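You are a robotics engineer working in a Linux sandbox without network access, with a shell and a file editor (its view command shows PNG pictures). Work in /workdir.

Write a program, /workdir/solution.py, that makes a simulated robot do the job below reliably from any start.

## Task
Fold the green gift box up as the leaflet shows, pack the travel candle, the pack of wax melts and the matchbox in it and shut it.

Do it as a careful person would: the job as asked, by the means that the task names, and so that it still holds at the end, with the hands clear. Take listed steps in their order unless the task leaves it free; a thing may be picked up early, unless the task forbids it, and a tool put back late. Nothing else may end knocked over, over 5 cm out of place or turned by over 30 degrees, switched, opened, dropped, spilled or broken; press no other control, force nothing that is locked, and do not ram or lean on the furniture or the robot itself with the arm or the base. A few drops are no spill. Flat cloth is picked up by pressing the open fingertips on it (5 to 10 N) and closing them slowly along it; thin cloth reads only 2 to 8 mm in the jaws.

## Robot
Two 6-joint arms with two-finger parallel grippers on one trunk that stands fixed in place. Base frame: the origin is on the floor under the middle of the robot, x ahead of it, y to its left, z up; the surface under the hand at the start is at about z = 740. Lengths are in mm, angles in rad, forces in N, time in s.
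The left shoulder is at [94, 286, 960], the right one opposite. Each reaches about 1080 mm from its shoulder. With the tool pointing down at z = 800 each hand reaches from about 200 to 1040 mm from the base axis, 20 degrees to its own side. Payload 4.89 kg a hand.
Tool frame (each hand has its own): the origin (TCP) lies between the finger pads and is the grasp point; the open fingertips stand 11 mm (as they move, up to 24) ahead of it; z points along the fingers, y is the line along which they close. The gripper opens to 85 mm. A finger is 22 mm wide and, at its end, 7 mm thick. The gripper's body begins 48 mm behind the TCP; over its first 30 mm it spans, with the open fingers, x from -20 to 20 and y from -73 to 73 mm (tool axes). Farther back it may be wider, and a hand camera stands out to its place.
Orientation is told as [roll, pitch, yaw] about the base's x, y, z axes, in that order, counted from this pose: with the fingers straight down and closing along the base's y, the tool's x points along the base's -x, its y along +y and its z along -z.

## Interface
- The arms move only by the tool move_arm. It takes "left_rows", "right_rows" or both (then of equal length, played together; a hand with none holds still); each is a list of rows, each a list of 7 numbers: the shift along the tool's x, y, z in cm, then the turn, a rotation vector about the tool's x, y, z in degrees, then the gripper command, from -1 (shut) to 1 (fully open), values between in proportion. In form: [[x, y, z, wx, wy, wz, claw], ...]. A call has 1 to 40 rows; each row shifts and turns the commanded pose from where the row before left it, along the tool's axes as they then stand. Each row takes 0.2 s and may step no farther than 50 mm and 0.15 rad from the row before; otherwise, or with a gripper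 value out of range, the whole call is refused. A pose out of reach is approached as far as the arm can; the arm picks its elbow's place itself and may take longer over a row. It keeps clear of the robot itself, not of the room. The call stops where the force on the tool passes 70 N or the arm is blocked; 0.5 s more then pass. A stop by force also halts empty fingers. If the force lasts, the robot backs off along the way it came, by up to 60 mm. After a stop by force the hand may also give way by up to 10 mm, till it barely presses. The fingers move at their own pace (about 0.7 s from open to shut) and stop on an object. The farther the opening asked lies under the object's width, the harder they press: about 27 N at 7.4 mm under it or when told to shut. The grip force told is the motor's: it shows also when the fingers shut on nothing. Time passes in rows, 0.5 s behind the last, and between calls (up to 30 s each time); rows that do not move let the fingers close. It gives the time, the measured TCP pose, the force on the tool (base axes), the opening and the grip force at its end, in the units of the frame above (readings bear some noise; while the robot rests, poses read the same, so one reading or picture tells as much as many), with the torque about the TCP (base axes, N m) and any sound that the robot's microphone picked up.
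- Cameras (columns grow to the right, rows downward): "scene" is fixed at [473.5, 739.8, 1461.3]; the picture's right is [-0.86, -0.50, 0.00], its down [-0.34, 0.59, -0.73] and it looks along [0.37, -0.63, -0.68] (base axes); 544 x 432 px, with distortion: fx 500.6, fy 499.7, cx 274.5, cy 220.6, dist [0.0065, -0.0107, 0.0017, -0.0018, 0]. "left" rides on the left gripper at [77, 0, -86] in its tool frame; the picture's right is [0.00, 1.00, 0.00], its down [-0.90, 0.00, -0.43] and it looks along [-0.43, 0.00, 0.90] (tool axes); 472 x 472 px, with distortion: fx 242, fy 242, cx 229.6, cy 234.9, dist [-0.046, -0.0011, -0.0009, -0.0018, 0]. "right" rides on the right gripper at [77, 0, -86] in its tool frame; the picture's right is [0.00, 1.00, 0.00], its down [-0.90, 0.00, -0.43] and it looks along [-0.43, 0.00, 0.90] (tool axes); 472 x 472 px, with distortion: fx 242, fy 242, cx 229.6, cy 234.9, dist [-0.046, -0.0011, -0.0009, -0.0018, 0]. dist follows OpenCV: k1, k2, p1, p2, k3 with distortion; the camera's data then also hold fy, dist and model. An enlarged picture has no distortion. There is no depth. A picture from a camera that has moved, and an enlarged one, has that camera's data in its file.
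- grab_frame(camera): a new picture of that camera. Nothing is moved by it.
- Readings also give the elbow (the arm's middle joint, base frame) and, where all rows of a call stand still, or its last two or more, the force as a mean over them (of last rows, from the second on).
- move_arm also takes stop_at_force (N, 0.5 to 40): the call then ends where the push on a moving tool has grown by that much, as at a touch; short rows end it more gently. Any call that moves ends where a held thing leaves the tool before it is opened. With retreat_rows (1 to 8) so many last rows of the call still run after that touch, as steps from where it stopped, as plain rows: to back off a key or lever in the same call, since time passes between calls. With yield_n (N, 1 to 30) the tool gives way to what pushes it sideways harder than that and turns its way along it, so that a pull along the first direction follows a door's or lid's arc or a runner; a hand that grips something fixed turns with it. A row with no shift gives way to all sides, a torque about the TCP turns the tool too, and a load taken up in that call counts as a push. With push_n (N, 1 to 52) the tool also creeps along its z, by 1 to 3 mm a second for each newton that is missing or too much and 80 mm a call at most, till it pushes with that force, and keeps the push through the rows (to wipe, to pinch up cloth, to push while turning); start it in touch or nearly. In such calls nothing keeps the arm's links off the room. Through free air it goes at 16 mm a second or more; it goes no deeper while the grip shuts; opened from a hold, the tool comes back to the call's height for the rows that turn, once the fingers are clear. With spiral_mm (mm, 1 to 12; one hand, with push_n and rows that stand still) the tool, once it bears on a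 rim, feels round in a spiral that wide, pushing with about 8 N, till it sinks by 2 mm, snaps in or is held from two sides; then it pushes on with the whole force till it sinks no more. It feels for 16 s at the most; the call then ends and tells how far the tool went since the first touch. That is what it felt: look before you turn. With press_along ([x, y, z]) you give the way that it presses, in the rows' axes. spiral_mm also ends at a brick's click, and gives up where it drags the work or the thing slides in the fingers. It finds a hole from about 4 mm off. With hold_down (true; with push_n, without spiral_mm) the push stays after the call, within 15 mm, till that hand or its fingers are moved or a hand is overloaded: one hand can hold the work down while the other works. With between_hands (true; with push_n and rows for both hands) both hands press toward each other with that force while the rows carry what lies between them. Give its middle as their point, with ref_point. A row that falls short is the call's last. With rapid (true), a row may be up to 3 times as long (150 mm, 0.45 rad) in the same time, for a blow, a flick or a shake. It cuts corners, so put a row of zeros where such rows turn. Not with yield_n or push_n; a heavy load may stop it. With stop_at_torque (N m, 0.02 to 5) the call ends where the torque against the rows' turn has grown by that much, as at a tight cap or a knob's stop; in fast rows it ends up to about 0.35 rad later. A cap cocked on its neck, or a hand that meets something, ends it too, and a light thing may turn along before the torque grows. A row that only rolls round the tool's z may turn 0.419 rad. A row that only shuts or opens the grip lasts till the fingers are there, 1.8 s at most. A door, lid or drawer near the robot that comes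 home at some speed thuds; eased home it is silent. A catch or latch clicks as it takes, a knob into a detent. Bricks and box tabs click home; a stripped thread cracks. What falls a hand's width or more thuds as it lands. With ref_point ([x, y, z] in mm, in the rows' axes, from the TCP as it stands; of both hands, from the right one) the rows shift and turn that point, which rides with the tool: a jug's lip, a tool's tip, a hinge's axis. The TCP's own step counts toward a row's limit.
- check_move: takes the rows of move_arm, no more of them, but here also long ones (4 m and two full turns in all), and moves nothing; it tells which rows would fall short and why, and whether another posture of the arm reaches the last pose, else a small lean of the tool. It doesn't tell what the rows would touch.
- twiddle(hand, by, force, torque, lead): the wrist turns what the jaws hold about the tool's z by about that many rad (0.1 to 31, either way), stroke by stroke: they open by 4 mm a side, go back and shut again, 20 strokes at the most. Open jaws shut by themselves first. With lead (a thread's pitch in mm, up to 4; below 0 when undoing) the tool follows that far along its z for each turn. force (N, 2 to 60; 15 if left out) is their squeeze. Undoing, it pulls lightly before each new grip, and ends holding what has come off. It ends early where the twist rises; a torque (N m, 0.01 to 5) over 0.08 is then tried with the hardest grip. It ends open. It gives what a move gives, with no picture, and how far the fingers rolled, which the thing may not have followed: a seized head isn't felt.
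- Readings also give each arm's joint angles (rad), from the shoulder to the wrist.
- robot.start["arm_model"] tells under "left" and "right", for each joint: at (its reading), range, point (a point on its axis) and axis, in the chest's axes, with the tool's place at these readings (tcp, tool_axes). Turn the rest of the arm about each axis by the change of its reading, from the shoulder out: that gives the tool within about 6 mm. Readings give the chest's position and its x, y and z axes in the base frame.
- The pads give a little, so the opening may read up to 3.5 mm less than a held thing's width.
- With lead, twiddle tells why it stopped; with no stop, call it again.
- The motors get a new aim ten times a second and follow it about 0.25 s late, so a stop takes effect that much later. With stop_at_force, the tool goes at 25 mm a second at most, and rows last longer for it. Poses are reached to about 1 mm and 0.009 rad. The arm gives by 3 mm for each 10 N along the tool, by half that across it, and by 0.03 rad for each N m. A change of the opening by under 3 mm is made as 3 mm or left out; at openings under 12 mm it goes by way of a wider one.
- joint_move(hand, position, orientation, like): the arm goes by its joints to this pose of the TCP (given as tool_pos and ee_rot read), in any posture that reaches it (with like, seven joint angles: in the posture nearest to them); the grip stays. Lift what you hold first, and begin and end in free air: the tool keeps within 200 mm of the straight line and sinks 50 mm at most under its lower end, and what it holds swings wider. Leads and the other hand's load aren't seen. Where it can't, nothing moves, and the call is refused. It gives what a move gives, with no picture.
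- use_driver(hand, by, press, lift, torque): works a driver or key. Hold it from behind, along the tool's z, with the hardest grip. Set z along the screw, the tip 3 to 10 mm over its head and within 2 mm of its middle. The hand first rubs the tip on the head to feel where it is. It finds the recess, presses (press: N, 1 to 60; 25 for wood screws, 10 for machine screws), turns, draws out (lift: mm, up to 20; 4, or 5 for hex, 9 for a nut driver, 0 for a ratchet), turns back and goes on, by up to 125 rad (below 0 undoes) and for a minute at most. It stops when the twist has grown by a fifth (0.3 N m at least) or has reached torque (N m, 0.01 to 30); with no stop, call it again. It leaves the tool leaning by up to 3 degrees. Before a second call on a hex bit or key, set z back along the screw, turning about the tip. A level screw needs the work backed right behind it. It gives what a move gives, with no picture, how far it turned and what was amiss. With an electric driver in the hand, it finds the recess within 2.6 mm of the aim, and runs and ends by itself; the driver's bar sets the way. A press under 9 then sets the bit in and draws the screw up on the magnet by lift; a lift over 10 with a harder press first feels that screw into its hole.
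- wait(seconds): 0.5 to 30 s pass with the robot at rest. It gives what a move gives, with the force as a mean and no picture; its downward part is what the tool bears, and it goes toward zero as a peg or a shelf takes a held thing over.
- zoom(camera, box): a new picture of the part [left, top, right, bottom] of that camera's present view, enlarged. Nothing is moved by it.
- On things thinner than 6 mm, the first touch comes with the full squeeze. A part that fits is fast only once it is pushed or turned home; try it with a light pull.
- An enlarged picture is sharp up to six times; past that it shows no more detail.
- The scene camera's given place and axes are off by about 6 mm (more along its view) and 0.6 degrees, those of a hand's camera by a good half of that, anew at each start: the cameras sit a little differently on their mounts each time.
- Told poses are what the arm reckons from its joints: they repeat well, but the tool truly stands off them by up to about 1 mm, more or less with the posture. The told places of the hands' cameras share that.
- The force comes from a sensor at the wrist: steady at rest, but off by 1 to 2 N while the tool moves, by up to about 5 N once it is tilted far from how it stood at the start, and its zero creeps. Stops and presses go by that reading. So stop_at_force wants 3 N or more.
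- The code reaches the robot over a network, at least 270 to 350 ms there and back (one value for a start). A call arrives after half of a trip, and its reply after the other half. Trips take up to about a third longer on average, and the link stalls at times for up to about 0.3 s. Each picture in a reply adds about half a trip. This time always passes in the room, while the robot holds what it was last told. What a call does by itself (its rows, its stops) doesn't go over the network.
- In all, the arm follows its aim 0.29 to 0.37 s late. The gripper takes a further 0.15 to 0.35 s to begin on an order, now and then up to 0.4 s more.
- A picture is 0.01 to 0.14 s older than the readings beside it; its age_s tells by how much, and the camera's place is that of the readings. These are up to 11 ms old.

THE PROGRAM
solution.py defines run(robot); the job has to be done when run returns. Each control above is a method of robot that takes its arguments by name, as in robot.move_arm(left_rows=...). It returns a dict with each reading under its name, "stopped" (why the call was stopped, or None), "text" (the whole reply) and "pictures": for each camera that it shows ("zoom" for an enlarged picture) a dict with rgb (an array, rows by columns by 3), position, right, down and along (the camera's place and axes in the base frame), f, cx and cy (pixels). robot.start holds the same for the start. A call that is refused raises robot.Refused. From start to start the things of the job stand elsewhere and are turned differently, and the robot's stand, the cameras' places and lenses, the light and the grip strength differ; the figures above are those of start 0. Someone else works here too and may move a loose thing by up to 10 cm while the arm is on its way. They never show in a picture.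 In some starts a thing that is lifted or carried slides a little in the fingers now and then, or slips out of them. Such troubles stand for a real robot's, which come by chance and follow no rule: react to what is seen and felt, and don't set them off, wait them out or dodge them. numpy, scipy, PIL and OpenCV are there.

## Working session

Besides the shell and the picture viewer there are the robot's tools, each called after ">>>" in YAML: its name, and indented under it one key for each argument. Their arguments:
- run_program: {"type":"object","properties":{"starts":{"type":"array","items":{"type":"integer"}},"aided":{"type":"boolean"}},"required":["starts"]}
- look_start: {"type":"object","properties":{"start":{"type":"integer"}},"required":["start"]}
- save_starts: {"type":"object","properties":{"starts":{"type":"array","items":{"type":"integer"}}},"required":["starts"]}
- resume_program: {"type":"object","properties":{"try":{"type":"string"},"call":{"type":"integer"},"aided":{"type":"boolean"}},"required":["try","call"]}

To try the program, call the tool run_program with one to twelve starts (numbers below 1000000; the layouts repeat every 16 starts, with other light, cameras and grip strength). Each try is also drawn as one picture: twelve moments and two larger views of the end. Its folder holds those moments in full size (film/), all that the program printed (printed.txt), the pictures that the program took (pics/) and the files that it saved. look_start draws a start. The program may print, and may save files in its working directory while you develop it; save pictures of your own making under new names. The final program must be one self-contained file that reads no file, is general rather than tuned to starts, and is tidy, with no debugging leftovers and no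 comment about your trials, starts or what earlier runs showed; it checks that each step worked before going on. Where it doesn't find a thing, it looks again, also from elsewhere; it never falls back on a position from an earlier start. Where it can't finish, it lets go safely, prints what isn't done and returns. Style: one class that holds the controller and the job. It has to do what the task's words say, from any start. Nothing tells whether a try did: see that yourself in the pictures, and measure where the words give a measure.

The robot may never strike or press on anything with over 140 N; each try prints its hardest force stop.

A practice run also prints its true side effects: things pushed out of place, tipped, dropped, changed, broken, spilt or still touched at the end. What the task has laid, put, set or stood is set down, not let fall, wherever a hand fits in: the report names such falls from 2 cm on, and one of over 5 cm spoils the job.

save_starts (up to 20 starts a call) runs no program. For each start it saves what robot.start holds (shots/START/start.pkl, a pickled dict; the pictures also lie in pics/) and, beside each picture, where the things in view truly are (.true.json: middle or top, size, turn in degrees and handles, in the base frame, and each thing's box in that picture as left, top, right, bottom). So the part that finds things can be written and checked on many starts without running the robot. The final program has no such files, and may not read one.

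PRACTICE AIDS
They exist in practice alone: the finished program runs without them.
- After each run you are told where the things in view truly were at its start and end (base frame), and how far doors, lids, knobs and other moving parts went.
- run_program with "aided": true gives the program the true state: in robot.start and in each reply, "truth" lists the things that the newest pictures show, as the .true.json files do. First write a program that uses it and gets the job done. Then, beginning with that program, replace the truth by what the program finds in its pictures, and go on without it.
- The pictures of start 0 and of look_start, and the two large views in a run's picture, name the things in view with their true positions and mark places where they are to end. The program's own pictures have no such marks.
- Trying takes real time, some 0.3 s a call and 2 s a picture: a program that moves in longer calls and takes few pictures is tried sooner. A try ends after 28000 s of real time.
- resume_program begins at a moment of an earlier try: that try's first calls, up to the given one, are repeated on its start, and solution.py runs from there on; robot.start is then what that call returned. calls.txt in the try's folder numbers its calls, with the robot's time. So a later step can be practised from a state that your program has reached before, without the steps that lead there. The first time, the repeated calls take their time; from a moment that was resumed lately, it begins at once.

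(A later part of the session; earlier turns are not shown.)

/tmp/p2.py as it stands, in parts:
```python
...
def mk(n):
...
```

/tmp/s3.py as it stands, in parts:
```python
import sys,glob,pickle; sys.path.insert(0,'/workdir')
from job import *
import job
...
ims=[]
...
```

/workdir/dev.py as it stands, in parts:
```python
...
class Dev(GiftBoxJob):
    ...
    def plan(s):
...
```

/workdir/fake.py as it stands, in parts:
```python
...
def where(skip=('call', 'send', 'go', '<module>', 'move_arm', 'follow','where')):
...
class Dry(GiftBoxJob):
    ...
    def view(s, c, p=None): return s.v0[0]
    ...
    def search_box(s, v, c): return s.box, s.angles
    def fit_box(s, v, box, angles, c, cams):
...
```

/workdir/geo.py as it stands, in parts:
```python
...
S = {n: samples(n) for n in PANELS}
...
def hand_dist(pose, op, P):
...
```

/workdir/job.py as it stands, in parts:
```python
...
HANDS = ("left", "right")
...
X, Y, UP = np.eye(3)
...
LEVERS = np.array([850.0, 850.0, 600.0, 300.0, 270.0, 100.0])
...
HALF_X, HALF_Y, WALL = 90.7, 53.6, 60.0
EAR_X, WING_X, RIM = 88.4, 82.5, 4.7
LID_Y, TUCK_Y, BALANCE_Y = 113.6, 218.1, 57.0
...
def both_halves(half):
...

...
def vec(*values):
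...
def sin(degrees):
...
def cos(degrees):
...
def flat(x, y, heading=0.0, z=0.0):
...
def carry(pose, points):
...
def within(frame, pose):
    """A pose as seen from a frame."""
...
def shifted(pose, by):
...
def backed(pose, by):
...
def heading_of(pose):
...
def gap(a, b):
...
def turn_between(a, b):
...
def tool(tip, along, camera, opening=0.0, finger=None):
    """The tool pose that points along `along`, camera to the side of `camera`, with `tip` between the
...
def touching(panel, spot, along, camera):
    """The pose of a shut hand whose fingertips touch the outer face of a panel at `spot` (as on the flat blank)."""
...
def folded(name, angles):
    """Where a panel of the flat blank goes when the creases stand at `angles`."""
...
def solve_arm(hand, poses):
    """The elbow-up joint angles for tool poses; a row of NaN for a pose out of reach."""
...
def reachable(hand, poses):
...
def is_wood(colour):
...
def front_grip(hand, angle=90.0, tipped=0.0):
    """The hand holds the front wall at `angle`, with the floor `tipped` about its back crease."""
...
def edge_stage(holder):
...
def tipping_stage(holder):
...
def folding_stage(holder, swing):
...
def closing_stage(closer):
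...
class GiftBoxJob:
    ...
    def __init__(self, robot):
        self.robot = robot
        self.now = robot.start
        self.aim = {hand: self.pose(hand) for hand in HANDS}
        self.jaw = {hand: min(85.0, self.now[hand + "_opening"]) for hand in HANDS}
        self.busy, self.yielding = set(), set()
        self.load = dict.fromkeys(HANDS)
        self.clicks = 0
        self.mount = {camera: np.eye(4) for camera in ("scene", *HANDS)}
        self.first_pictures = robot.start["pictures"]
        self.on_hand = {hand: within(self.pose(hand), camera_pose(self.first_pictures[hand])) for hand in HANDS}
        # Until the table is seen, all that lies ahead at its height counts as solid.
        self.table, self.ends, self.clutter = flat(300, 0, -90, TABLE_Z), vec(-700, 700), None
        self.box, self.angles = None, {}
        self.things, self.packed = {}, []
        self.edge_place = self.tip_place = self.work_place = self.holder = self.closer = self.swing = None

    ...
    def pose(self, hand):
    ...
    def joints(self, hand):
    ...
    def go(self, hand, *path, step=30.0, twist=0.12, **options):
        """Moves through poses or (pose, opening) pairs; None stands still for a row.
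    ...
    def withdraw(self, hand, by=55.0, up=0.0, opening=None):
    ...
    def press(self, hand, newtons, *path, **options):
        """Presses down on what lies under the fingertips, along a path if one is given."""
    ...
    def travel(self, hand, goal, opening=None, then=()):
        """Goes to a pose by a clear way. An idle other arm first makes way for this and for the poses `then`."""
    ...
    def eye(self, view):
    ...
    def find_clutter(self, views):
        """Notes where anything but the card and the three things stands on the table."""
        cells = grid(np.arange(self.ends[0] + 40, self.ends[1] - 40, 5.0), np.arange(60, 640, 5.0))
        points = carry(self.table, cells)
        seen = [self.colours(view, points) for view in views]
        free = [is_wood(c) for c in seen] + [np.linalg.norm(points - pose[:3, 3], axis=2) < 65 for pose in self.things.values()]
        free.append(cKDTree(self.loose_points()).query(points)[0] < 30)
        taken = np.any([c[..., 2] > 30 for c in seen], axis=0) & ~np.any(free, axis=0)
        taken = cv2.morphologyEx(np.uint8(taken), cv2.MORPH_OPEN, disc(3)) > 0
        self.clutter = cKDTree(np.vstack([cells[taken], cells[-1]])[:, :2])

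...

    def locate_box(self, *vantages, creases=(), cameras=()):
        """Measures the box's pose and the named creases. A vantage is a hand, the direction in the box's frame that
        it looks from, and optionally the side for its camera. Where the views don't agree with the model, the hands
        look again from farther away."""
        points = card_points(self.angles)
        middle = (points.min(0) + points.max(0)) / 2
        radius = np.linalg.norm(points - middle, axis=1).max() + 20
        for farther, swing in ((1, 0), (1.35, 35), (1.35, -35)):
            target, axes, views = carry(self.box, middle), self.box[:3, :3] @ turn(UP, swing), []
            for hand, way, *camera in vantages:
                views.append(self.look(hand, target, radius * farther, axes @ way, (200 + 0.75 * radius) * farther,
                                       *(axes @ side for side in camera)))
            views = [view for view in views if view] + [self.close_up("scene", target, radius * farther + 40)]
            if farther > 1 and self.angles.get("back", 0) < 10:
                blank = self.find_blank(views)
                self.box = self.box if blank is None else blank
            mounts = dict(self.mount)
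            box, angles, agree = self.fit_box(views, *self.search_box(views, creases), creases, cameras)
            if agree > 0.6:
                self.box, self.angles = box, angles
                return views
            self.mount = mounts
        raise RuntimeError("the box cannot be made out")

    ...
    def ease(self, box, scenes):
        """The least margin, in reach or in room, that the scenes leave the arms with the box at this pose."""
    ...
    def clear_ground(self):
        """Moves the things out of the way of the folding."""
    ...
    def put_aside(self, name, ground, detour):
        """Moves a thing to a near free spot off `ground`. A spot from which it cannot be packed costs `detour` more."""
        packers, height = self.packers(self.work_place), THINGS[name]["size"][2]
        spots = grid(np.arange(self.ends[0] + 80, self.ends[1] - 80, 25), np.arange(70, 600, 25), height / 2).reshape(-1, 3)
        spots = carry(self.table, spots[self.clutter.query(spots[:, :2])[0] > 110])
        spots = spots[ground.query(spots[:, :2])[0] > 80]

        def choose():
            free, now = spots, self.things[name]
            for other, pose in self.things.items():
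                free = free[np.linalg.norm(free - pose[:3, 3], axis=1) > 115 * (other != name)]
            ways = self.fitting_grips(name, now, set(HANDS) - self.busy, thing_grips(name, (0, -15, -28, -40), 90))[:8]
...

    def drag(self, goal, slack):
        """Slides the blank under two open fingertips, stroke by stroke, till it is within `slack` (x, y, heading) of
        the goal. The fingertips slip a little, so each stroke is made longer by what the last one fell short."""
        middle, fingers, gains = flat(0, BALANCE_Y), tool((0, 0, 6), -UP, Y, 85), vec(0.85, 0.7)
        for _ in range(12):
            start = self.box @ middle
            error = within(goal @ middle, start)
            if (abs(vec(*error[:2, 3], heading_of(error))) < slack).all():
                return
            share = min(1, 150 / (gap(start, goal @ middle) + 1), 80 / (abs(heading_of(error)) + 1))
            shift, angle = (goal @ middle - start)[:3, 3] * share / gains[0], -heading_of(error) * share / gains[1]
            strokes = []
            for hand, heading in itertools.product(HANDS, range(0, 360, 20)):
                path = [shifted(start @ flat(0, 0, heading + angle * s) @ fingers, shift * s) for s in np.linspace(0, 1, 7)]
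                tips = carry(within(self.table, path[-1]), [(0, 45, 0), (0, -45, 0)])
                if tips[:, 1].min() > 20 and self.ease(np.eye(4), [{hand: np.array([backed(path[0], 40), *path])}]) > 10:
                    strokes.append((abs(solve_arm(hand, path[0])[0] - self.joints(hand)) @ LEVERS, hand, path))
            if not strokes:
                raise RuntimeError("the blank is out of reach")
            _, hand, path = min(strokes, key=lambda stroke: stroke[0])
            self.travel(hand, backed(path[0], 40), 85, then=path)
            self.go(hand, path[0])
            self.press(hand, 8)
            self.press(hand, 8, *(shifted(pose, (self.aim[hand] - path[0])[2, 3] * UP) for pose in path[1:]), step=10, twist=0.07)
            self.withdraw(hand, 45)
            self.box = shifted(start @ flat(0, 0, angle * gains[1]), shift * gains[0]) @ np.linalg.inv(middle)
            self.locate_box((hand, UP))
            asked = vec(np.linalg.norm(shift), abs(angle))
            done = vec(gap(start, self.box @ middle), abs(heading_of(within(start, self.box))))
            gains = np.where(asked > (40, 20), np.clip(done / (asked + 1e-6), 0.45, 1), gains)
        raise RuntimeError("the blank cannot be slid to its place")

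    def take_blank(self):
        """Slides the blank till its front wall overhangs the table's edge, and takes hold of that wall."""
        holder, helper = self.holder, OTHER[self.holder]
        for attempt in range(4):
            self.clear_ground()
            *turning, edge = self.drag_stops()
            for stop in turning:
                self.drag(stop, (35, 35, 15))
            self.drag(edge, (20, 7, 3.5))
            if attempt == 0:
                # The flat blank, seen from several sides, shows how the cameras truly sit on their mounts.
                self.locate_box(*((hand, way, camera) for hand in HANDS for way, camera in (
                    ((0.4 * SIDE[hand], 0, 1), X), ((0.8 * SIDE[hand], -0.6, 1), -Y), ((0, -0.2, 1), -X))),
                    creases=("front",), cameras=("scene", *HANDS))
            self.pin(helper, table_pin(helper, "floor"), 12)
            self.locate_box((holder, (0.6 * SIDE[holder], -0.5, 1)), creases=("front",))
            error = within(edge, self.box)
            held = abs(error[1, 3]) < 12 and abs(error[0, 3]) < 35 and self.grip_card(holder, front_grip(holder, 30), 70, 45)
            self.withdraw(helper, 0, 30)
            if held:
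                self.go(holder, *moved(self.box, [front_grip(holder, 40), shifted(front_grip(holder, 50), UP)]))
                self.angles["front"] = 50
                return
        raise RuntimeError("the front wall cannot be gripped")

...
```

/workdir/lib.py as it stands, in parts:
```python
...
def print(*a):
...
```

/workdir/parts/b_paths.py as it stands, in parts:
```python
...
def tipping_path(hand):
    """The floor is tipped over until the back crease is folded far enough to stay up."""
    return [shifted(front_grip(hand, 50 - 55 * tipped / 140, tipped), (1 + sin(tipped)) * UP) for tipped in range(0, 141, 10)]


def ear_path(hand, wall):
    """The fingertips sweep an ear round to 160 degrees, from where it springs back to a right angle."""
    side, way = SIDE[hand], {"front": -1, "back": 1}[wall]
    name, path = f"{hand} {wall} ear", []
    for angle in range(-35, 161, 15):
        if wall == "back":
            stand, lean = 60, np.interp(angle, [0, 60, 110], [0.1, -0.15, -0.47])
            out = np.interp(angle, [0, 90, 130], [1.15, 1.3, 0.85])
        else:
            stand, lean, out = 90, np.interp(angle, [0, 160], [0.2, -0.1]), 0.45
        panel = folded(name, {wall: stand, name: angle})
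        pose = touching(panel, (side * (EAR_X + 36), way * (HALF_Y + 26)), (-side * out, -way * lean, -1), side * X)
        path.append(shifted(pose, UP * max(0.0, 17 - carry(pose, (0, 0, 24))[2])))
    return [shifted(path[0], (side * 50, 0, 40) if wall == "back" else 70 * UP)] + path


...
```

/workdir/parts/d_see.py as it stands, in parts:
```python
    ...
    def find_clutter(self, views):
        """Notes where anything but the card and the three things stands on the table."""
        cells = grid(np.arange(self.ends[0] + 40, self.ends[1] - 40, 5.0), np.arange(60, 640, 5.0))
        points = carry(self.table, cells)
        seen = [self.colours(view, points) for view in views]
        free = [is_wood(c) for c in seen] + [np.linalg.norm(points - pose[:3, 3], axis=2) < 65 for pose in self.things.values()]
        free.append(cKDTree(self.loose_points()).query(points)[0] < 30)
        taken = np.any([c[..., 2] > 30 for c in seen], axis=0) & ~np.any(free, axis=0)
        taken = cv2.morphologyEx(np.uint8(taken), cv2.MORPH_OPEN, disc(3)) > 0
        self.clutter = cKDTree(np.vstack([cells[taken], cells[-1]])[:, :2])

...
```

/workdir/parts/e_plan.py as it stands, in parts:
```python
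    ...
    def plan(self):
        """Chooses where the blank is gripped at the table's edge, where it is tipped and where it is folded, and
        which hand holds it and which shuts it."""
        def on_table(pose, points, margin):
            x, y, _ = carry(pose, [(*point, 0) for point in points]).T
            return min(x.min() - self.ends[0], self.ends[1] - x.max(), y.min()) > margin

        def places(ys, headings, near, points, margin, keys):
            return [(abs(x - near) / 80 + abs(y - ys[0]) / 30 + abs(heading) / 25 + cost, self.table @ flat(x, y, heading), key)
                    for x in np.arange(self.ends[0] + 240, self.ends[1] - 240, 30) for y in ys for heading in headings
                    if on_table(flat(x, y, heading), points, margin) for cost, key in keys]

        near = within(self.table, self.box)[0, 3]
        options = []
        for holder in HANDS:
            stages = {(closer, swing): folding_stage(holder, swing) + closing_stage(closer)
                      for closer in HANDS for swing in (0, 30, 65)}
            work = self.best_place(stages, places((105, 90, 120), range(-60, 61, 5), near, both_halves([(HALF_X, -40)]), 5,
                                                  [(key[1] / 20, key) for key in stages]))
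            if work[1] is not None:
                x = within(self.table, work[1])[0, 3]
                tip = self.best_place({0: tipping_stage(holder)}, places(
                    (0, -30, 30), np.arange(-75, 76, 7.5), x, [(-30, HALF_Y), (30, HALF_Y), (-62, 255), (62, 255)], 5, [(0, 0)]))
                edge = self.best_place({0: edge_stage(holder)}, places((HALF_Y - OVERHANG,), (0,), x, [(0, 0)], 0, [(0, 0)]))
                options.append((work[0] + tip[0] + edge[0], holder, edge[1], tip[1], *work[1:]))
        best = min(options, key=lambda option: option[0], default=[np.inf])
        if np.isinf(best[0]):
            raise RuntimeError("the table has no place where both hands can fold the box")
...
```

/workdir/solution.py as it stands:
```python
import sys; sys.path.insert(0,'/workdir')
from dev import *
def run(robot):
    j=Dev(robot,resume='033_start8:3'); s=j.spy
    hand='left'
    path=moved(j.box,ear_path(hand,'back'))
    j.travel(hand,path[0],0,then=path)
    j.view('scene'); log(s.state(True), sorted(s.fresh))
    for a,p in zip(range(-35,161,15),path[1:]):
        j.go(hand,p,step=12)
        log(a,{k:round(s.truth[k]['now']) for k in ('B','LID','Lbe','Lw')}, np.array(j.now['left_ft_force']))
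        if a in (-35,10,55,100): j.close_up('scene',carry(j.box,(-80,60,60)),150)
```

```bash
cd /workdir; cat > /tmp/g2.py <<'E'
import sys; sys.path.insert(0,'/workdir')
from geo import *
import itertools
side=1; name='right back ear'
Bs=(57,66,76,86,91)
obst={B:np.vstack([carry(folded(n,{'back':B,'lid':L}),S[n][::2]) for n in ('right wing','lid') for L in (0,)]) for B in Bs}
FR=np.vstack([carry(folded(n,{'front':90}),S[n][::2]) for n in ('front','right front ear')])
TB=np.array([(x,y,2) for x in range(0,400,8) for y in range(-200,250,8)],float)
hg=front_grip('left')
HB=np.array([(*carry(hg,(x,y,z)),r) for x,y,z,r in [(0,0,0,14),(0,25,-30,20),(0,-25,-30,20),(0,50,-66,25),(0,-50,-66,25),(0,0,-66,25),(-35,0,-102,24),(78,0,-100,24)]+[(0,0,z,43) for z in range(-100,-300,-30)]])
def pose_for(angle,lean,out,roll):
    panel=folded(name,{'back':60,name:angle})
    p=touching(panel,(EAR_X+36,HALF_Y+26),(-out,-lean,-1),vec(cos(roll),-sin(roll),0))
    return shifted(p,UP*max(0,17-carry(p,(0,0,24))[2]))
def clear(angle,p):
    bs=[b for b in Bs if b<=np.interp(angle,[-5,25,40,125,160],[66,86,91,91,86])]
    w=min(hand_dist(p,0,obst[b])[0] for b in bs)
    return w,hand_dist(p,0,FR)[0],hand_dist(p,0,TB)[0]+6,min(hand_dist(p,0,b[None,:3])[0]-b[3] for b in HB)
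if __name__=='__main__':
  for angle in (-20,10,40,70,100,130,160):
    res=[]
    for lean,out,roll in itertools.product((0.1,-0.15,-0.4,-0.65,-0.9),(0.6,0.85,1.15,1.4),(-60,-30,0,30,60,90)):
        c=clear(angle,pose_for(angle,lean,out,roll)); res.append((min(c),lean,out,roll,np.round(c)))
    res.sort(key=lambda r:-r[0])
    print(angle); 
    for roll in (-60,-30,0,30,60,90): print('   ',[r[1:] for r in res if r[3]==roll][0])
E
python3 /tmp/g2.py
```

```text
-20
    (-0.9, 0.85, -60, array([ 18.,  42.,  15., 172.]))
    (-0.9, 0.85, -30, array([ 19.,  51.,  16., 172.]))
    (-0.9, 0.85, 0, array([ 16.,  43.,  15., 173.]))
    (-0.4, 0.6, 30, array([ 16.,  64.,  15., 163.]))
    (-0.65, 0.6, 60, array([ 16.,  53.,  14., 155.]))
    (-0.65, 0.85, 90, array([ 15.,  23.,  15., 171.]))
10
    (-0.65, 0.85, -60, array([ 20.,  54.,  19., 183.]))
    (-0.9, 0.6, -30, array([ 21.,  39.,  23., 162.]))
    (-0.9, 0.85, 0, array([ 20.,  34.,  21., 180.]))
    (-0.9, 0.6, 30, array([ 26.,  26.,  19., 158.]))
    (-0.9, 0.6, 60, array([ 28.,  33.,  18., 150.]))
    (-0.65, 0.6, 90, array([ 18.,  25.,  15., 159.]))
40
    (-0.9, 1.4, -60, array([ 23.,  48.,  22., 173.]))
    (-0.9, 1.4, -30, array([ 23.,  52.,  22., 173.]))
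    (-0.65, 1.4, 0, array([ 24.,  44.,  23., 173.]))
    (-0.65, 0.85, 30, array([ 25.,  30.,  22., 169.]))
    (-0.9, 1.15, 60, array([ 21.,  46.,  21., 170.]))
    (-0.9, 1.4, 90, array([ 20.,  36.,  18., 175.]))
70
    (-0.9, 0.6, -60, array([ 16.,  29.,  32., 138.]))
    (-0.9, 1.4, -30, array([ 18.,  38.,  28., 156.]))
    (0.1, 1.4, 0, array([ 20.,  65.,  18., 155.]))
    (-0.4, 1.15, 30, array([ 22.,  39.,  25., 155.]))
    (-0.9, 0.85, 60, array([ 23.,  28.,  27., 140.]))
    (-0.9, 0.6, 90, array([ 16.,  29.,  29., 128.]))
100
    (-0.9, 0.6, -60, array([ 12.,  18.,  36., 120.]))
    (-0.9, 1.15, -30, array([  8.,  16.,  33., 138.]))
    (0.1, 1.4, 0, array([  5.,  50.,  19., 136.]))
    (-0.4, 1.4, 30, array([ 16.,  30.,  20., 135.]))
    (-0.9, 0.85, 60, array([ 20.,  23.,  28., 120.]))
    (-0.65, 0.6, 90, array([ 14.,  34.,  32., 112.]))
130
    (-0.65, 1.4, -60, array([ 17.,  28.,  33., 111.]))
    (-0.65, 1.4, -30, array([  8.,  12.,  32., 113.]))
    (-0.65, 0.6, 0, array([  5.,   4.,  29., 112.]))
    (-0.4, 1.4, 30, array([ 10.,  26.,  18., 119.]))
    (-0.65, 0.6, 60, array([20., 24., 27., 93.]))
    (-0.65, 1.15, 90, array([ 22.,  24.,  31., 113.]))
160
    (-0.9, 1.15, -60, array([ 12.,  13.,  26., 102.]))
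    (-0.9, 1.4, -30, array([  8.,  12.,  24., 105.]))
    (-0.9, 1.15, 0, array([  3.,   1.,  28., 104.]))
    (-0.4, 1.4, 30, array([  0.,  29.,  15., 110.]))
    (-0.65, 0.6, 60, array([ 9.,  7., 20., 83.]))
    (-0.65, 0.6, 90, array([15., 15., 22., 80.]))
```

```bash
cd /workdir; cat > /tmp/g3.py <<'E'
import sys; sys.path.insert(0,'/tmp')
from g2 import *
for L,O,Rr in [
 (([0,70],[0.1,-0.7]),([0,70,130],[1.15,1.0,0.75]),([10,100],[0,80])),
 (([0,70],[0.1,-0.65]),([0,70,130],[1.15,1.15,0.85]),([10,115],[0,85])),
 (([0,80],[0.1,-0.65]),([0,70,130],[1.15,1.15,0.75]),([25,115],[0,80])),
 (([0,80],[0.1,-0.7]),([0,70,130],[1.15,1.15,0.8]),([10,130],[0,85])),
 ]:
    print(L,O,Rr)
    out=[]
    for a in range(-35,161,15):
        p=pose_for(a,np.interp(a,*L),np.interp(a,*O),np.interp(a,*Rr)); c=clear(a,p); out.append(f'{a}:'+'/'.join(f'{x:.0f}' for x in c[:3]))
    print('  ',' '.join(out))
E
python3 /tmp/g3.py
```

```text
([0, 70], [0.1, -0.7]) ([0, 70, 130], [1.15, 1.0, 0.75]) ([10, 100], [0, 80])
   -35:17/108/13 -20:22/105/13 -5:25/100/12 10:27/87/14 25:31/69/17 40:25/51/19 55:22/40/22 70:20/35/25 85:16/33/29 100:14/30/32 115:16/26/30 130:23/21/28 145:20/13/25 160:14/6/21
([0, 70], [0.1, -0.65]) ([0, 70, 130], [1.15, 1.15, 0.85]) ([10, 115], [0, 85])
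   -35:17/108/13 -20:22/105/13 -5:25/100/12 10:27/87/14 25:32/71/17 40:26/53/19 55:23/43/22 70:21/37/25 85:17/36/28 100:16/31/31 115:15/29/32 130:22/23/29 145:20/16/26 160:14/9/23
([0, 80], [0.1, -0.65]) ([0, 70, 130], [1.15, 1.15, 0.75]) ([25, 115], [0, 80])
   -35:17/108/13 -20:22/105/13 -5:25/100/12 10:27/88/14 25:26/74/18 40:28/59/21 55:25/43/23 70:23/35/24 85:21/34/27 100:18/31/29 115:16/28/30 130:23/23/28 145:19/15/25 160:13/8/22
([0, 80], [0.1, -0.7]) ([0, 70, 130], [1.15, 1.15, 0.8]) ([10, 130], [0, 85])
   -35:17/108/13 -20:22/105/13 -5:25/100/12 10:27/88/14 25:32/73/17 40:26/55/19 55:24/43/22 70:23/35/24 85:22/32/27 100:18/29/29 115:18/26/30 130:22/22/29 145:21/14/26 160:15/8/22
```

```bash
cd /workdir; python3 - <<'E'
import re
def sub(f,a,b,n=1):
    s=open(f).read(); assert s.count(a)>=1,(f,a); open(f,'w').write(s.replace(a,b) if n==0 else s.replace(a,b,n))
sub('parts/b_paths.py','''            stand, lean = 60, np.interp(angle, [0, 60, 110], [0.1, -0.15, -0.47])
            out = np.interp(angle, [0, 90, 130], [1.15, 1.3, 0.85])
        else:
            stand, lean, out = 90, np.interp(angle, [0, 160], [0.2, -0.1]), 0.45
''','''            # The hand turns its narrow side to the lid's wing, which swings forward with the back wall.
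            stand, lean = 60, np.interp(angle, [0, 80, 130, 160], [0.1, -0.65, -0.65, -0.55])
            out, roll = np.interp(angle, [70, 130], [1.15, 0.8]), np.interp(angle, [15, 120], [0, 85])
        else:
            stand, lean, out, roll = 90, np.interp(angle, [0, 160], [0.2, -0.1]), 0.45, 0
''')
sub('parts/b_paths.py','''(-side * out, -way * lean, -1), side * X)''','''(-side * out, -way * lean, -1),
                        (side * cos(roll), -sin(roll), 0))''')
sub('parts/b_paths.py','50 - 55 * tipped / 140','50 - 68 * tipped / 140')
sub('parts/e_plan.py','places((105, 90, 120),','places((105, 90, 120, 72),')
sub('parts/e_plan.py','(0, -30, 30), np','(0, -20, 30, -38), np')
sub('parts/d_see.py','''        free = [is_wood(c) for c in seen] + [np.linalg.norm(points - pose[:3, 3], axis=2) < 65 for pose in self.things.values()]
''','''        tints = [np.where(is_wood(c), c[..., 0] - c[..., 1], 0) for c in seen]
        free = [tint > 0.72 * np.median(tint[tint > 0]) for tint in tints if tint.any()]
        free += [np.linalg.norm(points - pose[:3, 3], axis=2) < 65 for pose in self.things.values()]
''')
E
./build; python3 /tmp/s3.py 033_start3 033_start1 033_start8 033_start13 032_start0 032_start2
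```

```text
033_start3 -90.59115600585936 [635.32275391 209.56338501] [-588.42343072  630.48680249] 2693 ['scene', 'right', 'left', 'left', 'right', 'scene']
033_start1 -90.00000000000001 [585.  320.5] [-469.5  725.5] 3087 ['scene', 'right', 'left', 'left', 'right', 'scene']
033_start8 -134.0359764099121 [737.82061768 340.00888062] [-600.60949163  642.89145235] 2921 ['scene', 'right', 'left', 'left', 'right', 'scene']
033_start13 -134.03512954711914 [ 468.15274048 -351.95141602] [-558.0100151   635.75231238] 2838 ['scene', 'right', 'left', 'left', 'right', 'scene']
032_start0 -89.66033172607422 [582.5  55. ] [-737.6356567   452.53159611] 3342 ['scene', 'right', 'left', 'left', 'right', 'scene']
032_start2 -90.42311096191405 [627.94366455 205.20343018] [-607.12304178  602.10875361] 2603 ['scene', 'right', 'left', 'left', 'right', 'scene']
```

View /tmp/a.png

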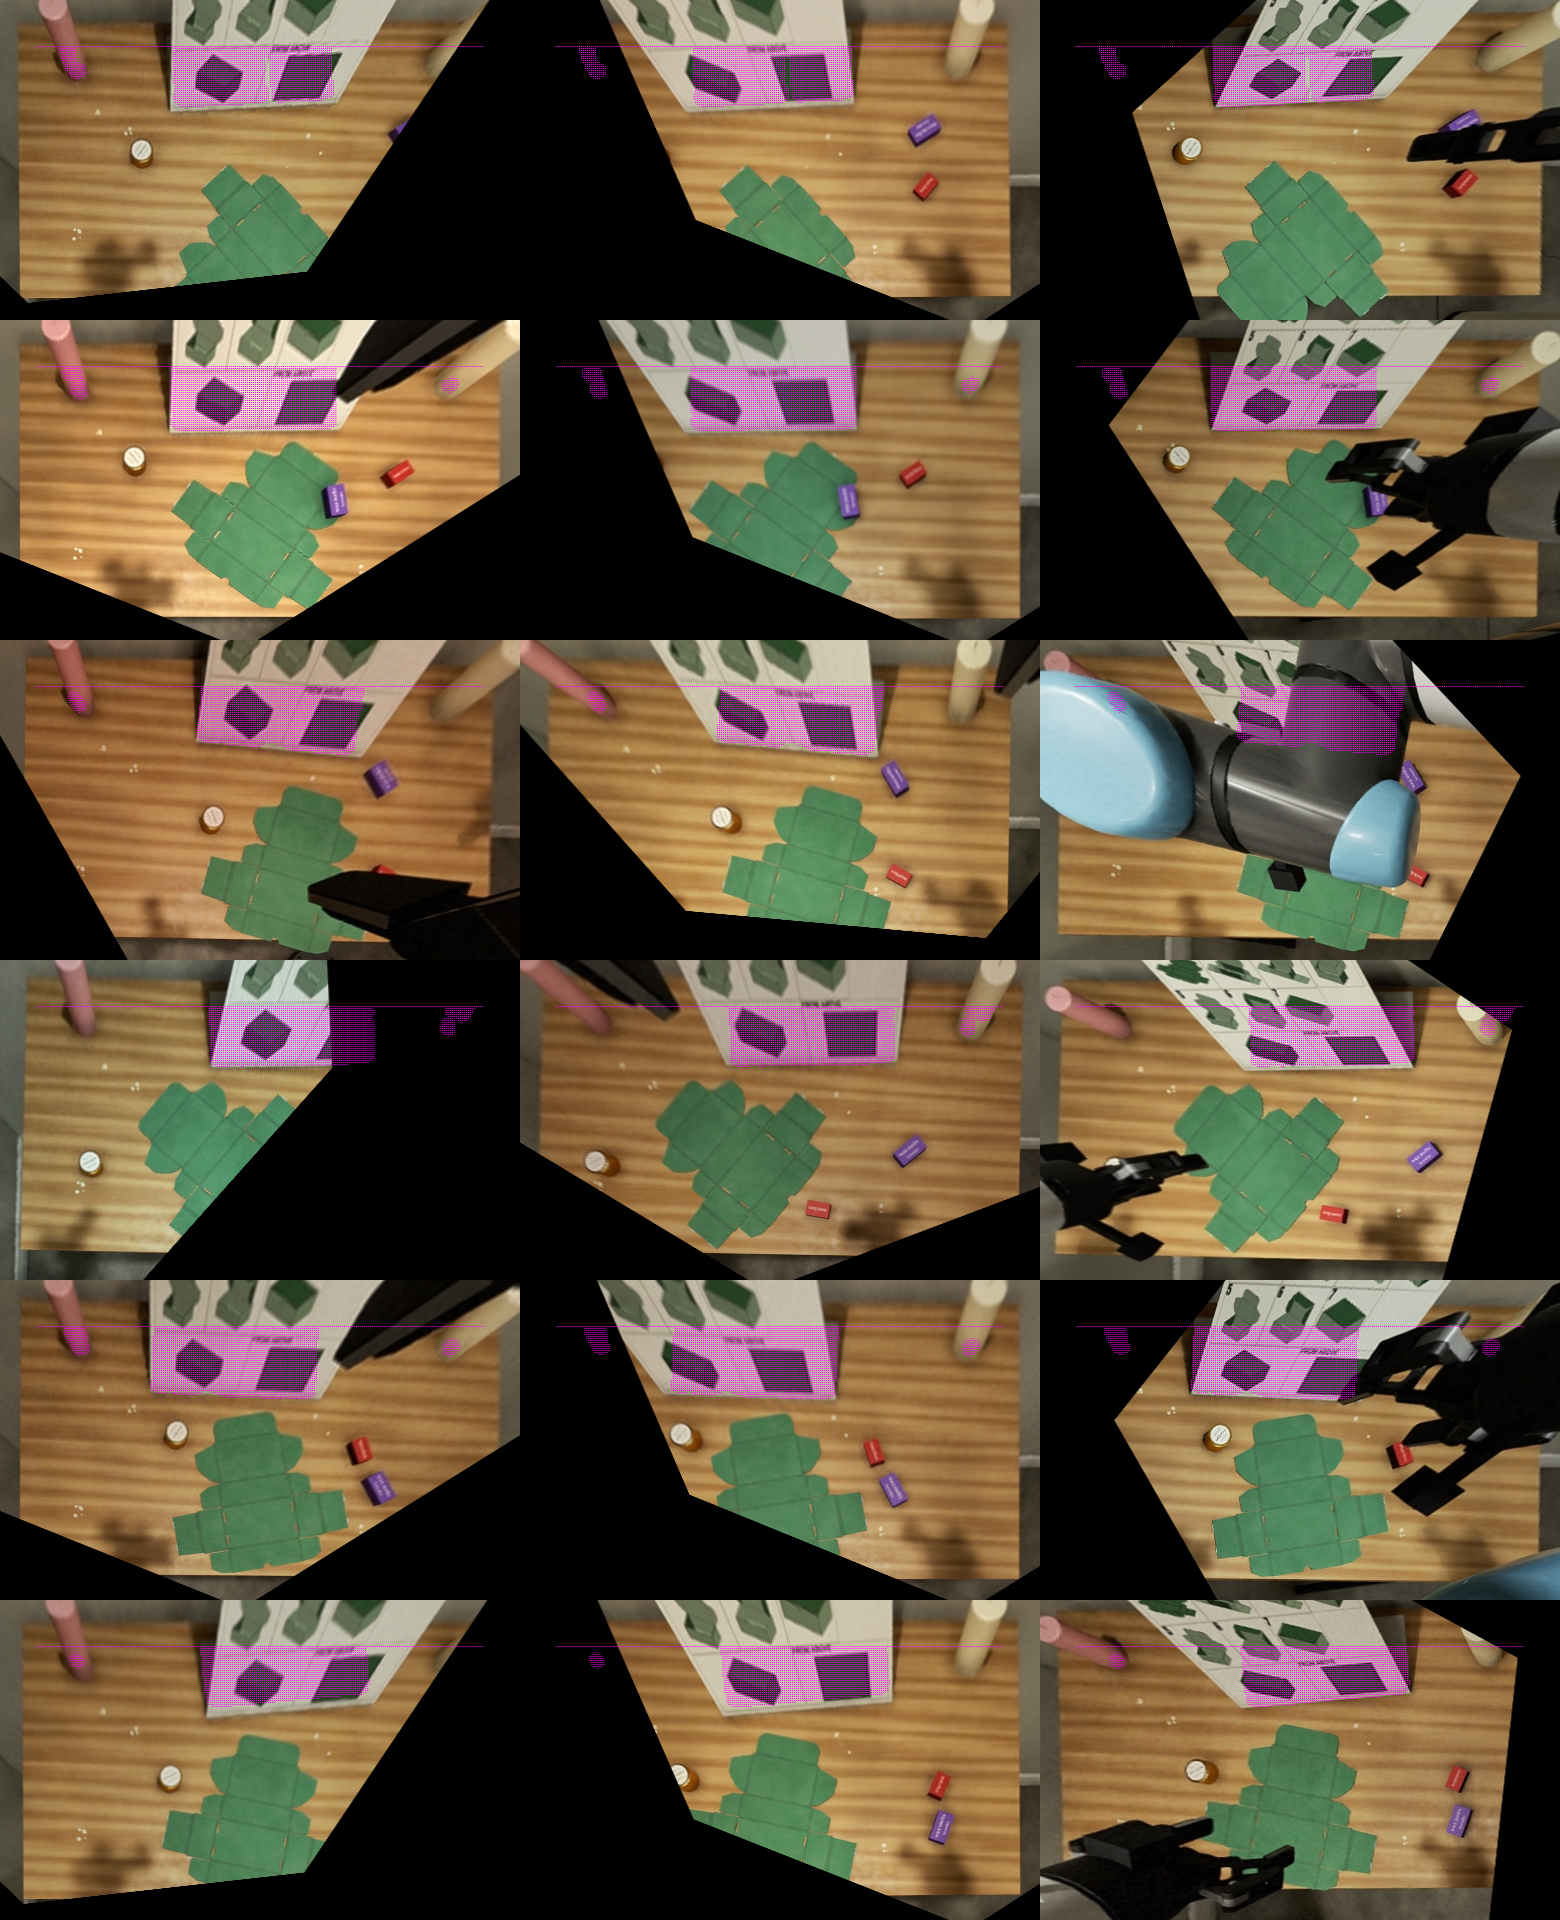

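```bash
cd /workdir; cat > ed.py <<'E'
def sub(f,a,b,n=1):
    f='/workdir/parts/'+f+'.py' if '/' not in f and not f.endswith('.py') else f
    s=open(f).read(); assert s.count(a)==n or (n==0 and a in s),(f,s.count(a),a); open(f,'w').write(s.replace(a,b))
def between(f,a,b,new):
    f='/workdir/parts/'+f+'.py'
    s=open(f).read(); i=s.index(a); k=s.index(b,i) if b else len(s); open(f,'w').write(s[:i]+new+s[k:])
E
python3 - <<'E'
from ed import *
sub('d_see','''        tints = [np.where(is_wood(c), c[..., 0] - c[..., 1], 0) for c in seen]
        free = [tint > 0.72 * np.median(tint[tint > 0]) for tint in tints if tint.any()]
        free += [np.linalg.norm(points - pose[:3, 3], axis=2) < 65 for pose in self.things.values()]
''','''        free = [is_wood(c) for c in seen] + [np.linalg.norm(points - pose[:3, 3], axis=2) < 65 for pose in self.things.values()]
''')
sub('d_see','''"""Notes where anything but the card and the three things stands on the table."""''','''"""Notes where anything but the card and the three things stands on the table. Its far strip is left alone."""''')
sub('d_see','np.arange(60, 640, 5.0))\n        points = carry(self.table, cells)','np.arange(60, 550, 5.0))\n        points = carry(self.table, cells)')
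sub('f_things','np.arange(70, 600, 25)','np.arange(70, 500, 25)')
between('g_fold','    def drag(self, goal, slack):','    def take_blank','''    def drag(self, goal, slack):
        """Slides the blank under two open fingertips, stroke by stroke, till it is within `slack` (x, y, heading) of
        the goal. The fingertips slip a little, so each stroke is made longer by what the last one fell short."""
        middle, gains = flat(0, BALANCE_Y), vec(0.85, 0.85)
        for _ in range(14):
            start = self.box @ middle
            error = within(goal @ middle, start)
            if (abs(vec(*error[:2, 3], heading_of(error))) < slack).all():
                return
            share = min(1, 150 / (gap(start, goal @ middle) + 1), 65 / (abs(heading_of(error)) + 1))
            shift, angle = (goal @ middle - start)[:3, 3] * share / gains[0], -heading_of(error) * share / gains[1]
            for part in (1, 0.5, 0.25):
                stops = [shifted(start @ flat(0, 0, angle * s), shift * s) for s in np.linspace(0, part, 7)]
                hand, path = self.best_stroke(stops)
                if hand:
                    break
            else:
                raise RuntimeError("the blank is out of reach")
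            self.travel(hand, backed(path[0], 40), 85, then=path)
            self.go(hand, path[0])
            self.press(hand, 8)
            self.press(hand, 8, *(shifted(pose, (self.aim[hand] - path[0])[2, 3] * UP) for pose in path[1:]), step=10, twist=0.07)
            self.withdraw(hand, 45)
            self.box = shifted(start @ flat(0, 0, angle * part * gains[1]), shift * part * gains[0]) @ np.linalg.inv(middle)
            self.locate_box((hand, UP))
            asked = part * vec(np.linalg.norm(shift), abs(angle))
            done = vec(gap(start, self.box @ middle), abs(heading_of(within(start, self.box))))
            gains = np.where(asked > (40, 15), np.clip(done / (asked + 1e-6), 0.6, 1), gains)
        raise RuntimeError("the blank cannot be slid to its place")

    def best_stroke(self, stops):
        """The hand and the path that take the blank's middle through these poses. Fingertips that only twist on the
        spot would slip, so they press where the card travels far."""
        twist, strokes = np.linalg.norm(turn_between(stops[0], stops[-1])), []
        for (x, y), heading in itertools.product(((0, 0), (153, -BALANCE_Y), (-153, -BALANCE_Y), (0, 145)), range(0, 360, 20)):
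            path = np.array(stops) @ flat(x, y, heading) @ tool((0, 0, 6), -UP, Y, 85)
            tips = np.vstack([carry(within(self.table, pose), [(0, 45, 0), (0, -45, 0)]) for pose in path])
            slip = max(0, 180 * twist - gap(path[0], path[-1])) / (180 * twist + 5)
            for hand in HANDS:
                if tips[:, 1].min() > 15 and self.ease(np.eye(4), [{hand: np.array([backed(path[0], 40), *path])}]) > 10:
                    effort = abs(solve_arm(hand, path[0])[0] - self.joints(hand)) @ LEVERS
                    strokes.append((effort + 8000 * slip + 2 * np.hypot(x, y), hand, list(path)))
        return min(strokes, key=lambda stroke: stroke[0], default=[None] * 3)[1:]

''')
sub('d_see','''            mounts = dict(self.mount)
            box, angles, agree = self.fit_box(views, *self.search_box(views, creases), creases, cameras)
            if agree > 0.6:''','''            mounts, cameras = dict(self.mount), [] if self.calibrated else sorted({view["camera"] for view in views})
            box, angles, agree = self.fit_box(views, *self.search_box(views, creases), creases, cameras)
            if agree > 0.65:''')
sub('d_see','def locate_box(self, *vantages, creases=(), cameras=()):','def locate_box(self, *vantages, creases=()):')
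sub('g_fold','''            if attempt == 0:
''','''            if not self.calibrated:
''')
sub('g_fold','''                    creases=("front",), cameras=("scene", *HANDS))
''','''                    creases=("front",))
                self.calibrated = True
''')
sub('g_fold','for attempt in range(4):\n            self.clear_ground()','for _ in range(4):\n            self.clear_ground()')
sub('c_move','''for camera in ("scene", *HANDS)}
''','''for camera in ("scene", *HANDS)}
        self.calibrated = False
''')
E
./build; cat fake.py; cat /tmp/p1.py
```

```text
"""kinematic dry run without vision:  python3 fake.py starts..."""
import sys, os, pickle, json, time, traceback
from job import *
np.set_printoptions(precision=1, suppress=True, linewidth=200)
def where(skip=('call', 'send', 'go', '<module>', 'move_arm', 'follow','where')):
    fr = sys._getframe(1); names = []
    while fr: names.append(f'{fr.f_code.co_name}:{fr.f_lineno}'); fr = fr.f_back
    return [n for n in names if n.split(':')[0] not in skip][:4]
class Fake:
    class Refused(Exception): pass
    def __init__(s, n):
        s.start = pickle.load(open(f'/workdir/shots/{n}/start.pkl', 'rb')); s.T = {}
        for c in ('scene', 'left', 'right'):
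            for t in json.load(open(f'/workdir/shots/{n}/pics/000_{c}.true.json'))['things']: s.T[t['name']] = t
        k = GiftBoxJob(s); s.cmd = {h: k.pose(h) for h in HANDS}; s.q = {h: k.joints(h) for h in HANDS}; s.op = dict(k.jaw); s.n = s.t = s.pics = 0
    def reply(s, text=''):
        s.n += 1; s.t += .9
        r = dict(s.start, stopped=None, text=text)
        for h in HANDS:
            r[h+'_tool_pos'] = s.cmd[h][:3, 3].tolist(); r[h+'_ee_rot'] = Rotation.from_matrix(s.cmd[h][:3, :3]@TOOL_DOWN).as_euler('xyz').tolist()
            r[h+'_joint angles'] = np.insert(s.q[h], 2, 0).tolist(); r[h+'_opening'] = s.op[h]; r[h+'_grasp_force'] = 20
        return r
    def move_arm(s, **kw):
        rows = {h: kw[h+'_rows'] for h in HANDS if h+'_rows' in kw}; bad = {}; j = s.job
        for i in range(len(next(iter(rows.values())))):
            s.t += .2
            for h, R in rows.items():
                r = np.array(R[i]); assert np.linalg.norm(r[:3]) <= 5.0 and np.linalg.norm(r[3:6]) <= 8.59, r
                s.cmd[h] = s.cmd[h]@rigid(r[:3]*10, Rotation.from_rotvec(np.radians(r[3:6])).as_matrix()); s.op[h] = (r[6]+1)*42.5
                q = solve_arm(h, s.cmd[h])[0]
                if np.isnan(q).any(): bad.setdefault(h+' unreachable', (i, s.cmd[h][:3, 3].round(), s.q[h].round(2))); continue
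                if np.abs(q-s.q[h]).max() > .6: bad.setdefault(h+' jump', (i, s.q[h].round(1), q.round(1)))
                s.q[h] = q
            B = {h: place_arm(h, s.q[h], s.op[h])[1] for h in HANDS}
            for h in rows:
                c = j.room(B[h][:, :30])[0]
                if c < min(-2, bad.get(h+' room', (9,))[0]): bad[h+' room'] = (round(c), i)
                for name, p in j.things.items():
                    if name not in j.packed and name != j.load[h] and name != getattr(j, 'taking', None):
                        c = room_between(B[h], np.r_[p[:3, 3], 28])[0]
                        if c < min(0, bad.get(h+name, (9,))[0]): bad[h+name] = (round(c), i)
            d = min(room_between(B['left'][:, :34], B['right'][:, :30])[0], room_between(B['left'][:, :30], B['right'][:, :34])[0])
            if d < min(0, bad.get('arms', (99,))[0]): bad['arms'] = (round(d), i)
        if bad: print('  ', s.n+1, where(), bad)
        r = s.reply('heard: click' if 'push_n' in kw else '')
        if 'push_n' in kw:
            for h in rows: s.cmd[h][2, 3] -= 5
        return r
    def wait(s, seconds): s.t += seconds; return s.reply()
    def grab_frame(s, camera): s.pics += 1; return dict(s.reply(), pictures=s.start['pictures'])
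    def zoom(s, camera, box): s.pics += 1; return dict(s.reply(), pictures={'zoom': s.start['pictures'][camera]})
class Dry(GiftBoxJob):
    def __init__(s, r):
        super().__init__(r); r.job = s; s.v0 = [GiftBoxJob.view(s, c, p) for c, p in r.start['pictures'].items()]; s.done = set()
    def view(s, c, p=None): return s.v0[0]
    def once(s, k): return k not in s.done and not s.done.add(k)
    def find_table(s, v): return GiftBoxJob.find_table(s, s.v0) if s.once('t') else True
    def find_blank(s, v): t = s.robot.T['green gift box']; return flat(*t['centre'][:2], t['yaw'], TABLE_Z)
    def find_edge(s, v): return True
    def find_clutter(s, v):
        m = s.ends[1]-600; s.clutter = cKDTree([(m+x, y) for x in range(-220, 221, 10) for y in range(450, 640, 10)]+[(m-520, 560), (m+520, 560)])
    def spot_things(s, names, views, near=None):
        for n in names:
            t = s.robot.T[n]; s.things.setdefault(n, flat(*t['centre'][:2], t['yaw'], TABLE_Z+THINGS[n]['size'][2]/2))
            if near is s.box and near is not None: s.things[n] = s.box@flat(*np.add(THINGS[n]['place'], THINGS[n]['push'] or 0), -90, 12)
        return True
    def search_box(s, v, c): return s.box, s.angles
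    def fit_box(s, v, box, angles, c, cams):
        if len(v) < 2: print('   no view', where())
        return box, dict(angles), 1
    def holds(s, *a): return True
    def take(s, name, hand, *a):
        s.taking = name; r = super().take(name, hand, *a); print(f'   take {name.split()[-1]} {hand} lean {np.degrees(np.arccos(-a[0][2,2])):.0f} w{a[1]}', r, end='' if r else '\n'); return r
    def steps(s):
        def wrapped(what, f):
            def g():
                t = time.time(); f(); V and print(f'  {what}: call {s.robot.n} t={s.robot.t:.0f} cpu {time.time()-t:.0f}')
            return what, g
        return [wrapped(*x) for x in super().steps()]
V = '-v' in sys.argv
if __name__ == '__main__':
    for n in [int(a) for a in sys.argv[1:] if a != '-v']:
        f = Fake(n); j = Dry(f); t = time.time(); print('==', n)
        try:
            for what, step in j.steps(): step()
            j.stand_clear()
        except Exception as e: print('   FAIL', repr(e), [f'{x.name}:{x.lineno}' for x in traceback.extract_tb(e.__traceback__)][-5:])
        print('   end', j.holder, j.closer, f.n, 'calls', f.pics, 'pics', round(f.t), 's; cpu', round(time.time()-t))
exec(open('/tmp/p2.py').read().split("if __name__")[0])
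for n in map(int,sys.argv[1:]):
    j=mk(n); t=time.time()
    try: j.plan()
    except RuntimeError as e: print(n,e); continue
    F=lambda p:'(%.0f,%.0f,%.0f)'%(*p[:2,3],heading_of(p)); W=lambda p:F(within(j.table@flat(j.ends[1]-600,0),p))
    print(n,'blank',W(j.box),'edge',W(j.edge_place),'tip',W(j.tip_place),j.holder,'work',W(j.work_place),F(j.work_place),j.closer,j.swing,'ease %.0f %.0f %.0f'%(j.ease(j.edge_place,S(edge_stage(j.holder))),j.ease(j.tip_place,S(tipping_stage(j.holder))),j.ease(j.work_place,S(folding_stage(j.holder,j.swing)+closing_stage(j.closer)))),'%.0fs'%(time.time()-t))
```

```bash
cd /workdir; nproc; cat > /tmp/p3.py <<'E'
exec(open('/tmp/p2.py').read().split("if __name__")[0])
for n in map(int,sys.argv[1:]):
  j=mk(n); t0=j.table
  for dy in (0,20,40):
    j.table=t0@flat(0,dy); t=time.time(); d=j.table[:2,3]@j.table[:2,1]
    try: j.plan()
    except RuntimeError as e: print(n,round(d),e); continue
    F=lambda p:'(%.0f,%.0f,%.0f)'%(*p[:2,3],heading_of(p)); W=lambda p:F(within(j.table@flat(j.ends[1]-600,0),p))
    print(n,round(d),'edge',W(j.edge_place),'tip',W(j.tip_place),j.holder,'work',W(j.work_place),j.closer,j.swing,'ease %.0f %.0f %.0f'%(j.ease(j.edge_place,S(edge_stage(j.holder))),j.ease(j.tip_place,S(tipping_stage(j.holder))),j.ease(j.work_place,S(folding_stage(j.holder,j.swing)+closing_stage(j.closer)))),'%.0fs'%(time.time()-t))
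E
export OMP_NUM_THREADS=1 OPENBLAS_NUM_THREADS=1; for n in 0 3 8 13 14 5; do python3 /tmp/p3.py $n > /tmp/o$n.txt & done; wait; cat /tmp/o{0,3,8,13,14,5}.txt
```

```text
2
0 583 edge (103,26,-0) tip (103,0,-0) right work (103,90,-0) left 0 ease 28 28 28 3s
0 603 edge (73,26,-0) tip (13,0,-7) left work (13,105,-0) left 30 ease 28 28 28 5s
0 623 edge (43,26,-0) tip (43,-0,-7) left work (43,105,-0) left 30 ease 28 28 28 25s
3 633 edge (18,26,0) tip (18,-20,-7) left work (18,105,0) left 30 ease 28 28 28 6s
3 653 edge (48,26,0) tip (48,-38,-7) left work (48,105,0) left 30 ease 28 28 28 12s
3 673 edge (48,26,0) tip (18,-38,-7) left work (48,72,0) left 30 ease 28 19 28 12s
8 294 edge (161,26,0) tip (221,0,30) right work (191,105,50) left 0 ease 28 28 28 7s
8 314 edge (161,26,0) tip (221,-0,30) right work (221,105,45) left 0 ease 28 28 28 7s
8 334 edge (191,26,0) tip (221,-0,38) right work (191,105,45) left 0 ease 28 28 28 6s
13 582 edge (-191,26,-0) tip (-71,0,53) right work (-11,90,35) right 65 ease 28 28 28 12s
13 602 edge (-161,26,-0) tip (-41,0,53) right work (-41,90,35) right 65 ease 28 28 15 12s
13 622 the table has no place where both hands can fold the box
14 595 edge (-52,26,-0) tip (8,0,52) right work (-22,105,40) right 65 ease 28 28 22 13s
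14 615 the table has no place where both hands can fold the box
14 635 the table has no place where both hands can fold the box
5 590 edge (-166,26,0) tip (44,0,-7) left work (44,105,5) left 30 ease 28 28 28 40s
5 610 edge (104,26,0) tip (74,0,-7) left work (74,105,0) left 30 ease 28 28 28 14s
5 630 edge (104,26,0) tip (104,0,-7) left work (104,105,0) left 30 ease 28 28 28 9s
```

```bash
cd /workdir; python3 - <<'E'
from ed import *
sub('e_plan','''places((105, 90, 120, 72), range(-60, 61, 5), near, both_halves([(HALF_X, -40)]), 5,
''','''places((105, 90, 120, 78, 68), range(-60, 61, 5), near, both_halves([(HALF_X, -15)]), 8,
''')
between('g_fold','        twist, strokes = np.linalg.norm(turn_between(stops[0]','    def take_blank','''        twist, strokes = np.linalg.norm(turn_between(stops[0], stops[-1])), []
        for (x, y), heading in itertools.product(((0, 0), (153, -BALANCE_Y), (-153, -BALANCE_Y), (0, 145)), range(0, 360, 20)):
            path = np.array(stops) @ flat(x, y, heading) @ tool((0, 0, 6), -UP, Y, 85)
            slip = max(0, 180 * twist - gap(path[0], path[-1])) / (180 * twist + 5)
            if min(carry(within(self.table, pose), [(0, 45, 0), (0, -45, 0)])[:, 1].min() for pose in path) > 15:
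                strokes += [(abs(solve_arm(hand, path[0])[0] - self.joints(hand)) @ LEVERS + 8000 * slip + 2 * np.hypot(x, y),
                             hand, path) for hand in HANDS if reachable(hand, path)]
        for _, hand, path in sorted(strokes, key=lambda stroke: stroke[0]):
            if self.ease(np.eye(4), [{hand: np.array([backed(path[0], 40), *path])}]) > 10:
                return hand, path
        return None, None

''')
E
./build; export OMP_NUM_THREADS=1 OPENBLAS_NUM_THREADS=1; python3 /tmp/p3.py 14 | cut -c1-150 & python3 fake.py 1 3 4 5 6 7 > /tmp/f1.txt; wait; python3 fake.py 8 9 10 11 12 > /tmp/f2.txt & python3 fake.py 13 14 15 0 2 > /tmp/f3.txt; wait; cat /tmp/f[123].txt | sed 's/   take [a-z]* [a-z]* lean [0-9]* w[0-9]* True//g' | cut -c1-250
```

```text
14 595 edge (-52,26,-0) tip (8,0,52) right work (-22,90,40) right 65 ease 28 28 28 5s
14 615 edge (-52,26,-0) tip (68,0,52) right work (-22,78,40) right 65 ease 28 28 28 5s
14 635 the table has no place where both hands can fold the box
== 1
   end right left 332 calls 58 pics 916 s; cpu 9
== 3
   end left left 335 calls 60 pics 911 s; cpu 11
== 4
   end right left 307 calls 55 pics 848 s; cpu 10
== 5
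   end left left 331 calls 57 pics 885 s; cpu 39
== 6
   3 ['travel:717', 'look:805', 'roam:1069', 'survey:1141'] {'right room': (-124, 0)}
   end left left 309 calls 54 pics 856 s; cpu 19
== 7
   end right left 331 calls 57 pics 888 s; cpu 8
== 8
   14 ['travel:717', 'put_aside:1290', 'clear_ground:1198', 'take_blank:1424'] {'arms': (-10, 11)}
   15 ['set_down:1254', 'put_aside:1290', 'clear_ground:1198', 'take_blank:1424'] {'arms': (-10, 0)}
   16 ['set_down:1256', 'put_aside:1290', 'clear_ground:1198', 'take_blank:1424'] {'arms': (-9, 0)}
   17 ['make_way:752', 'set_down:1258', 'put_aside:1290', 'clear_ground:1198'] {'arms': (0, 0)}
   end right left 313 calls 54 pics 872 s; cpu 59
== 9
   end left left 324 calls 59 pics 892 s; cpu 17
== 10
   end right left 310 calls 54 pics 845 s; cpu 8
== 11
   end right left 323 calls 56 pics 876 s; cpu 9
== 12
   end right left 297 calls 53 pics 827 s; cpu 9
== 13
   300 ['withdraw:637', 'fold_tuck:1622', 'g:77'] {'right unreachable': (1, array([ 497., -398.,  945.]), array([-0.3,  0.5,  2.7,  4.3,  1.5, -1.6]))}
   end right right 334 calls 60 pics 911 s; cpu 14
== 14
   end right right 337 calls 59 pics 915 s; cpu 16
== 15
   end right left 327 calls 58 pics 885 s; cpu 9
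== 0
   end right left 313 calls 54 pics 863 s; cpu 9
== 2
   end left left 311 calls 54 pics 849 s; cpu 17
```

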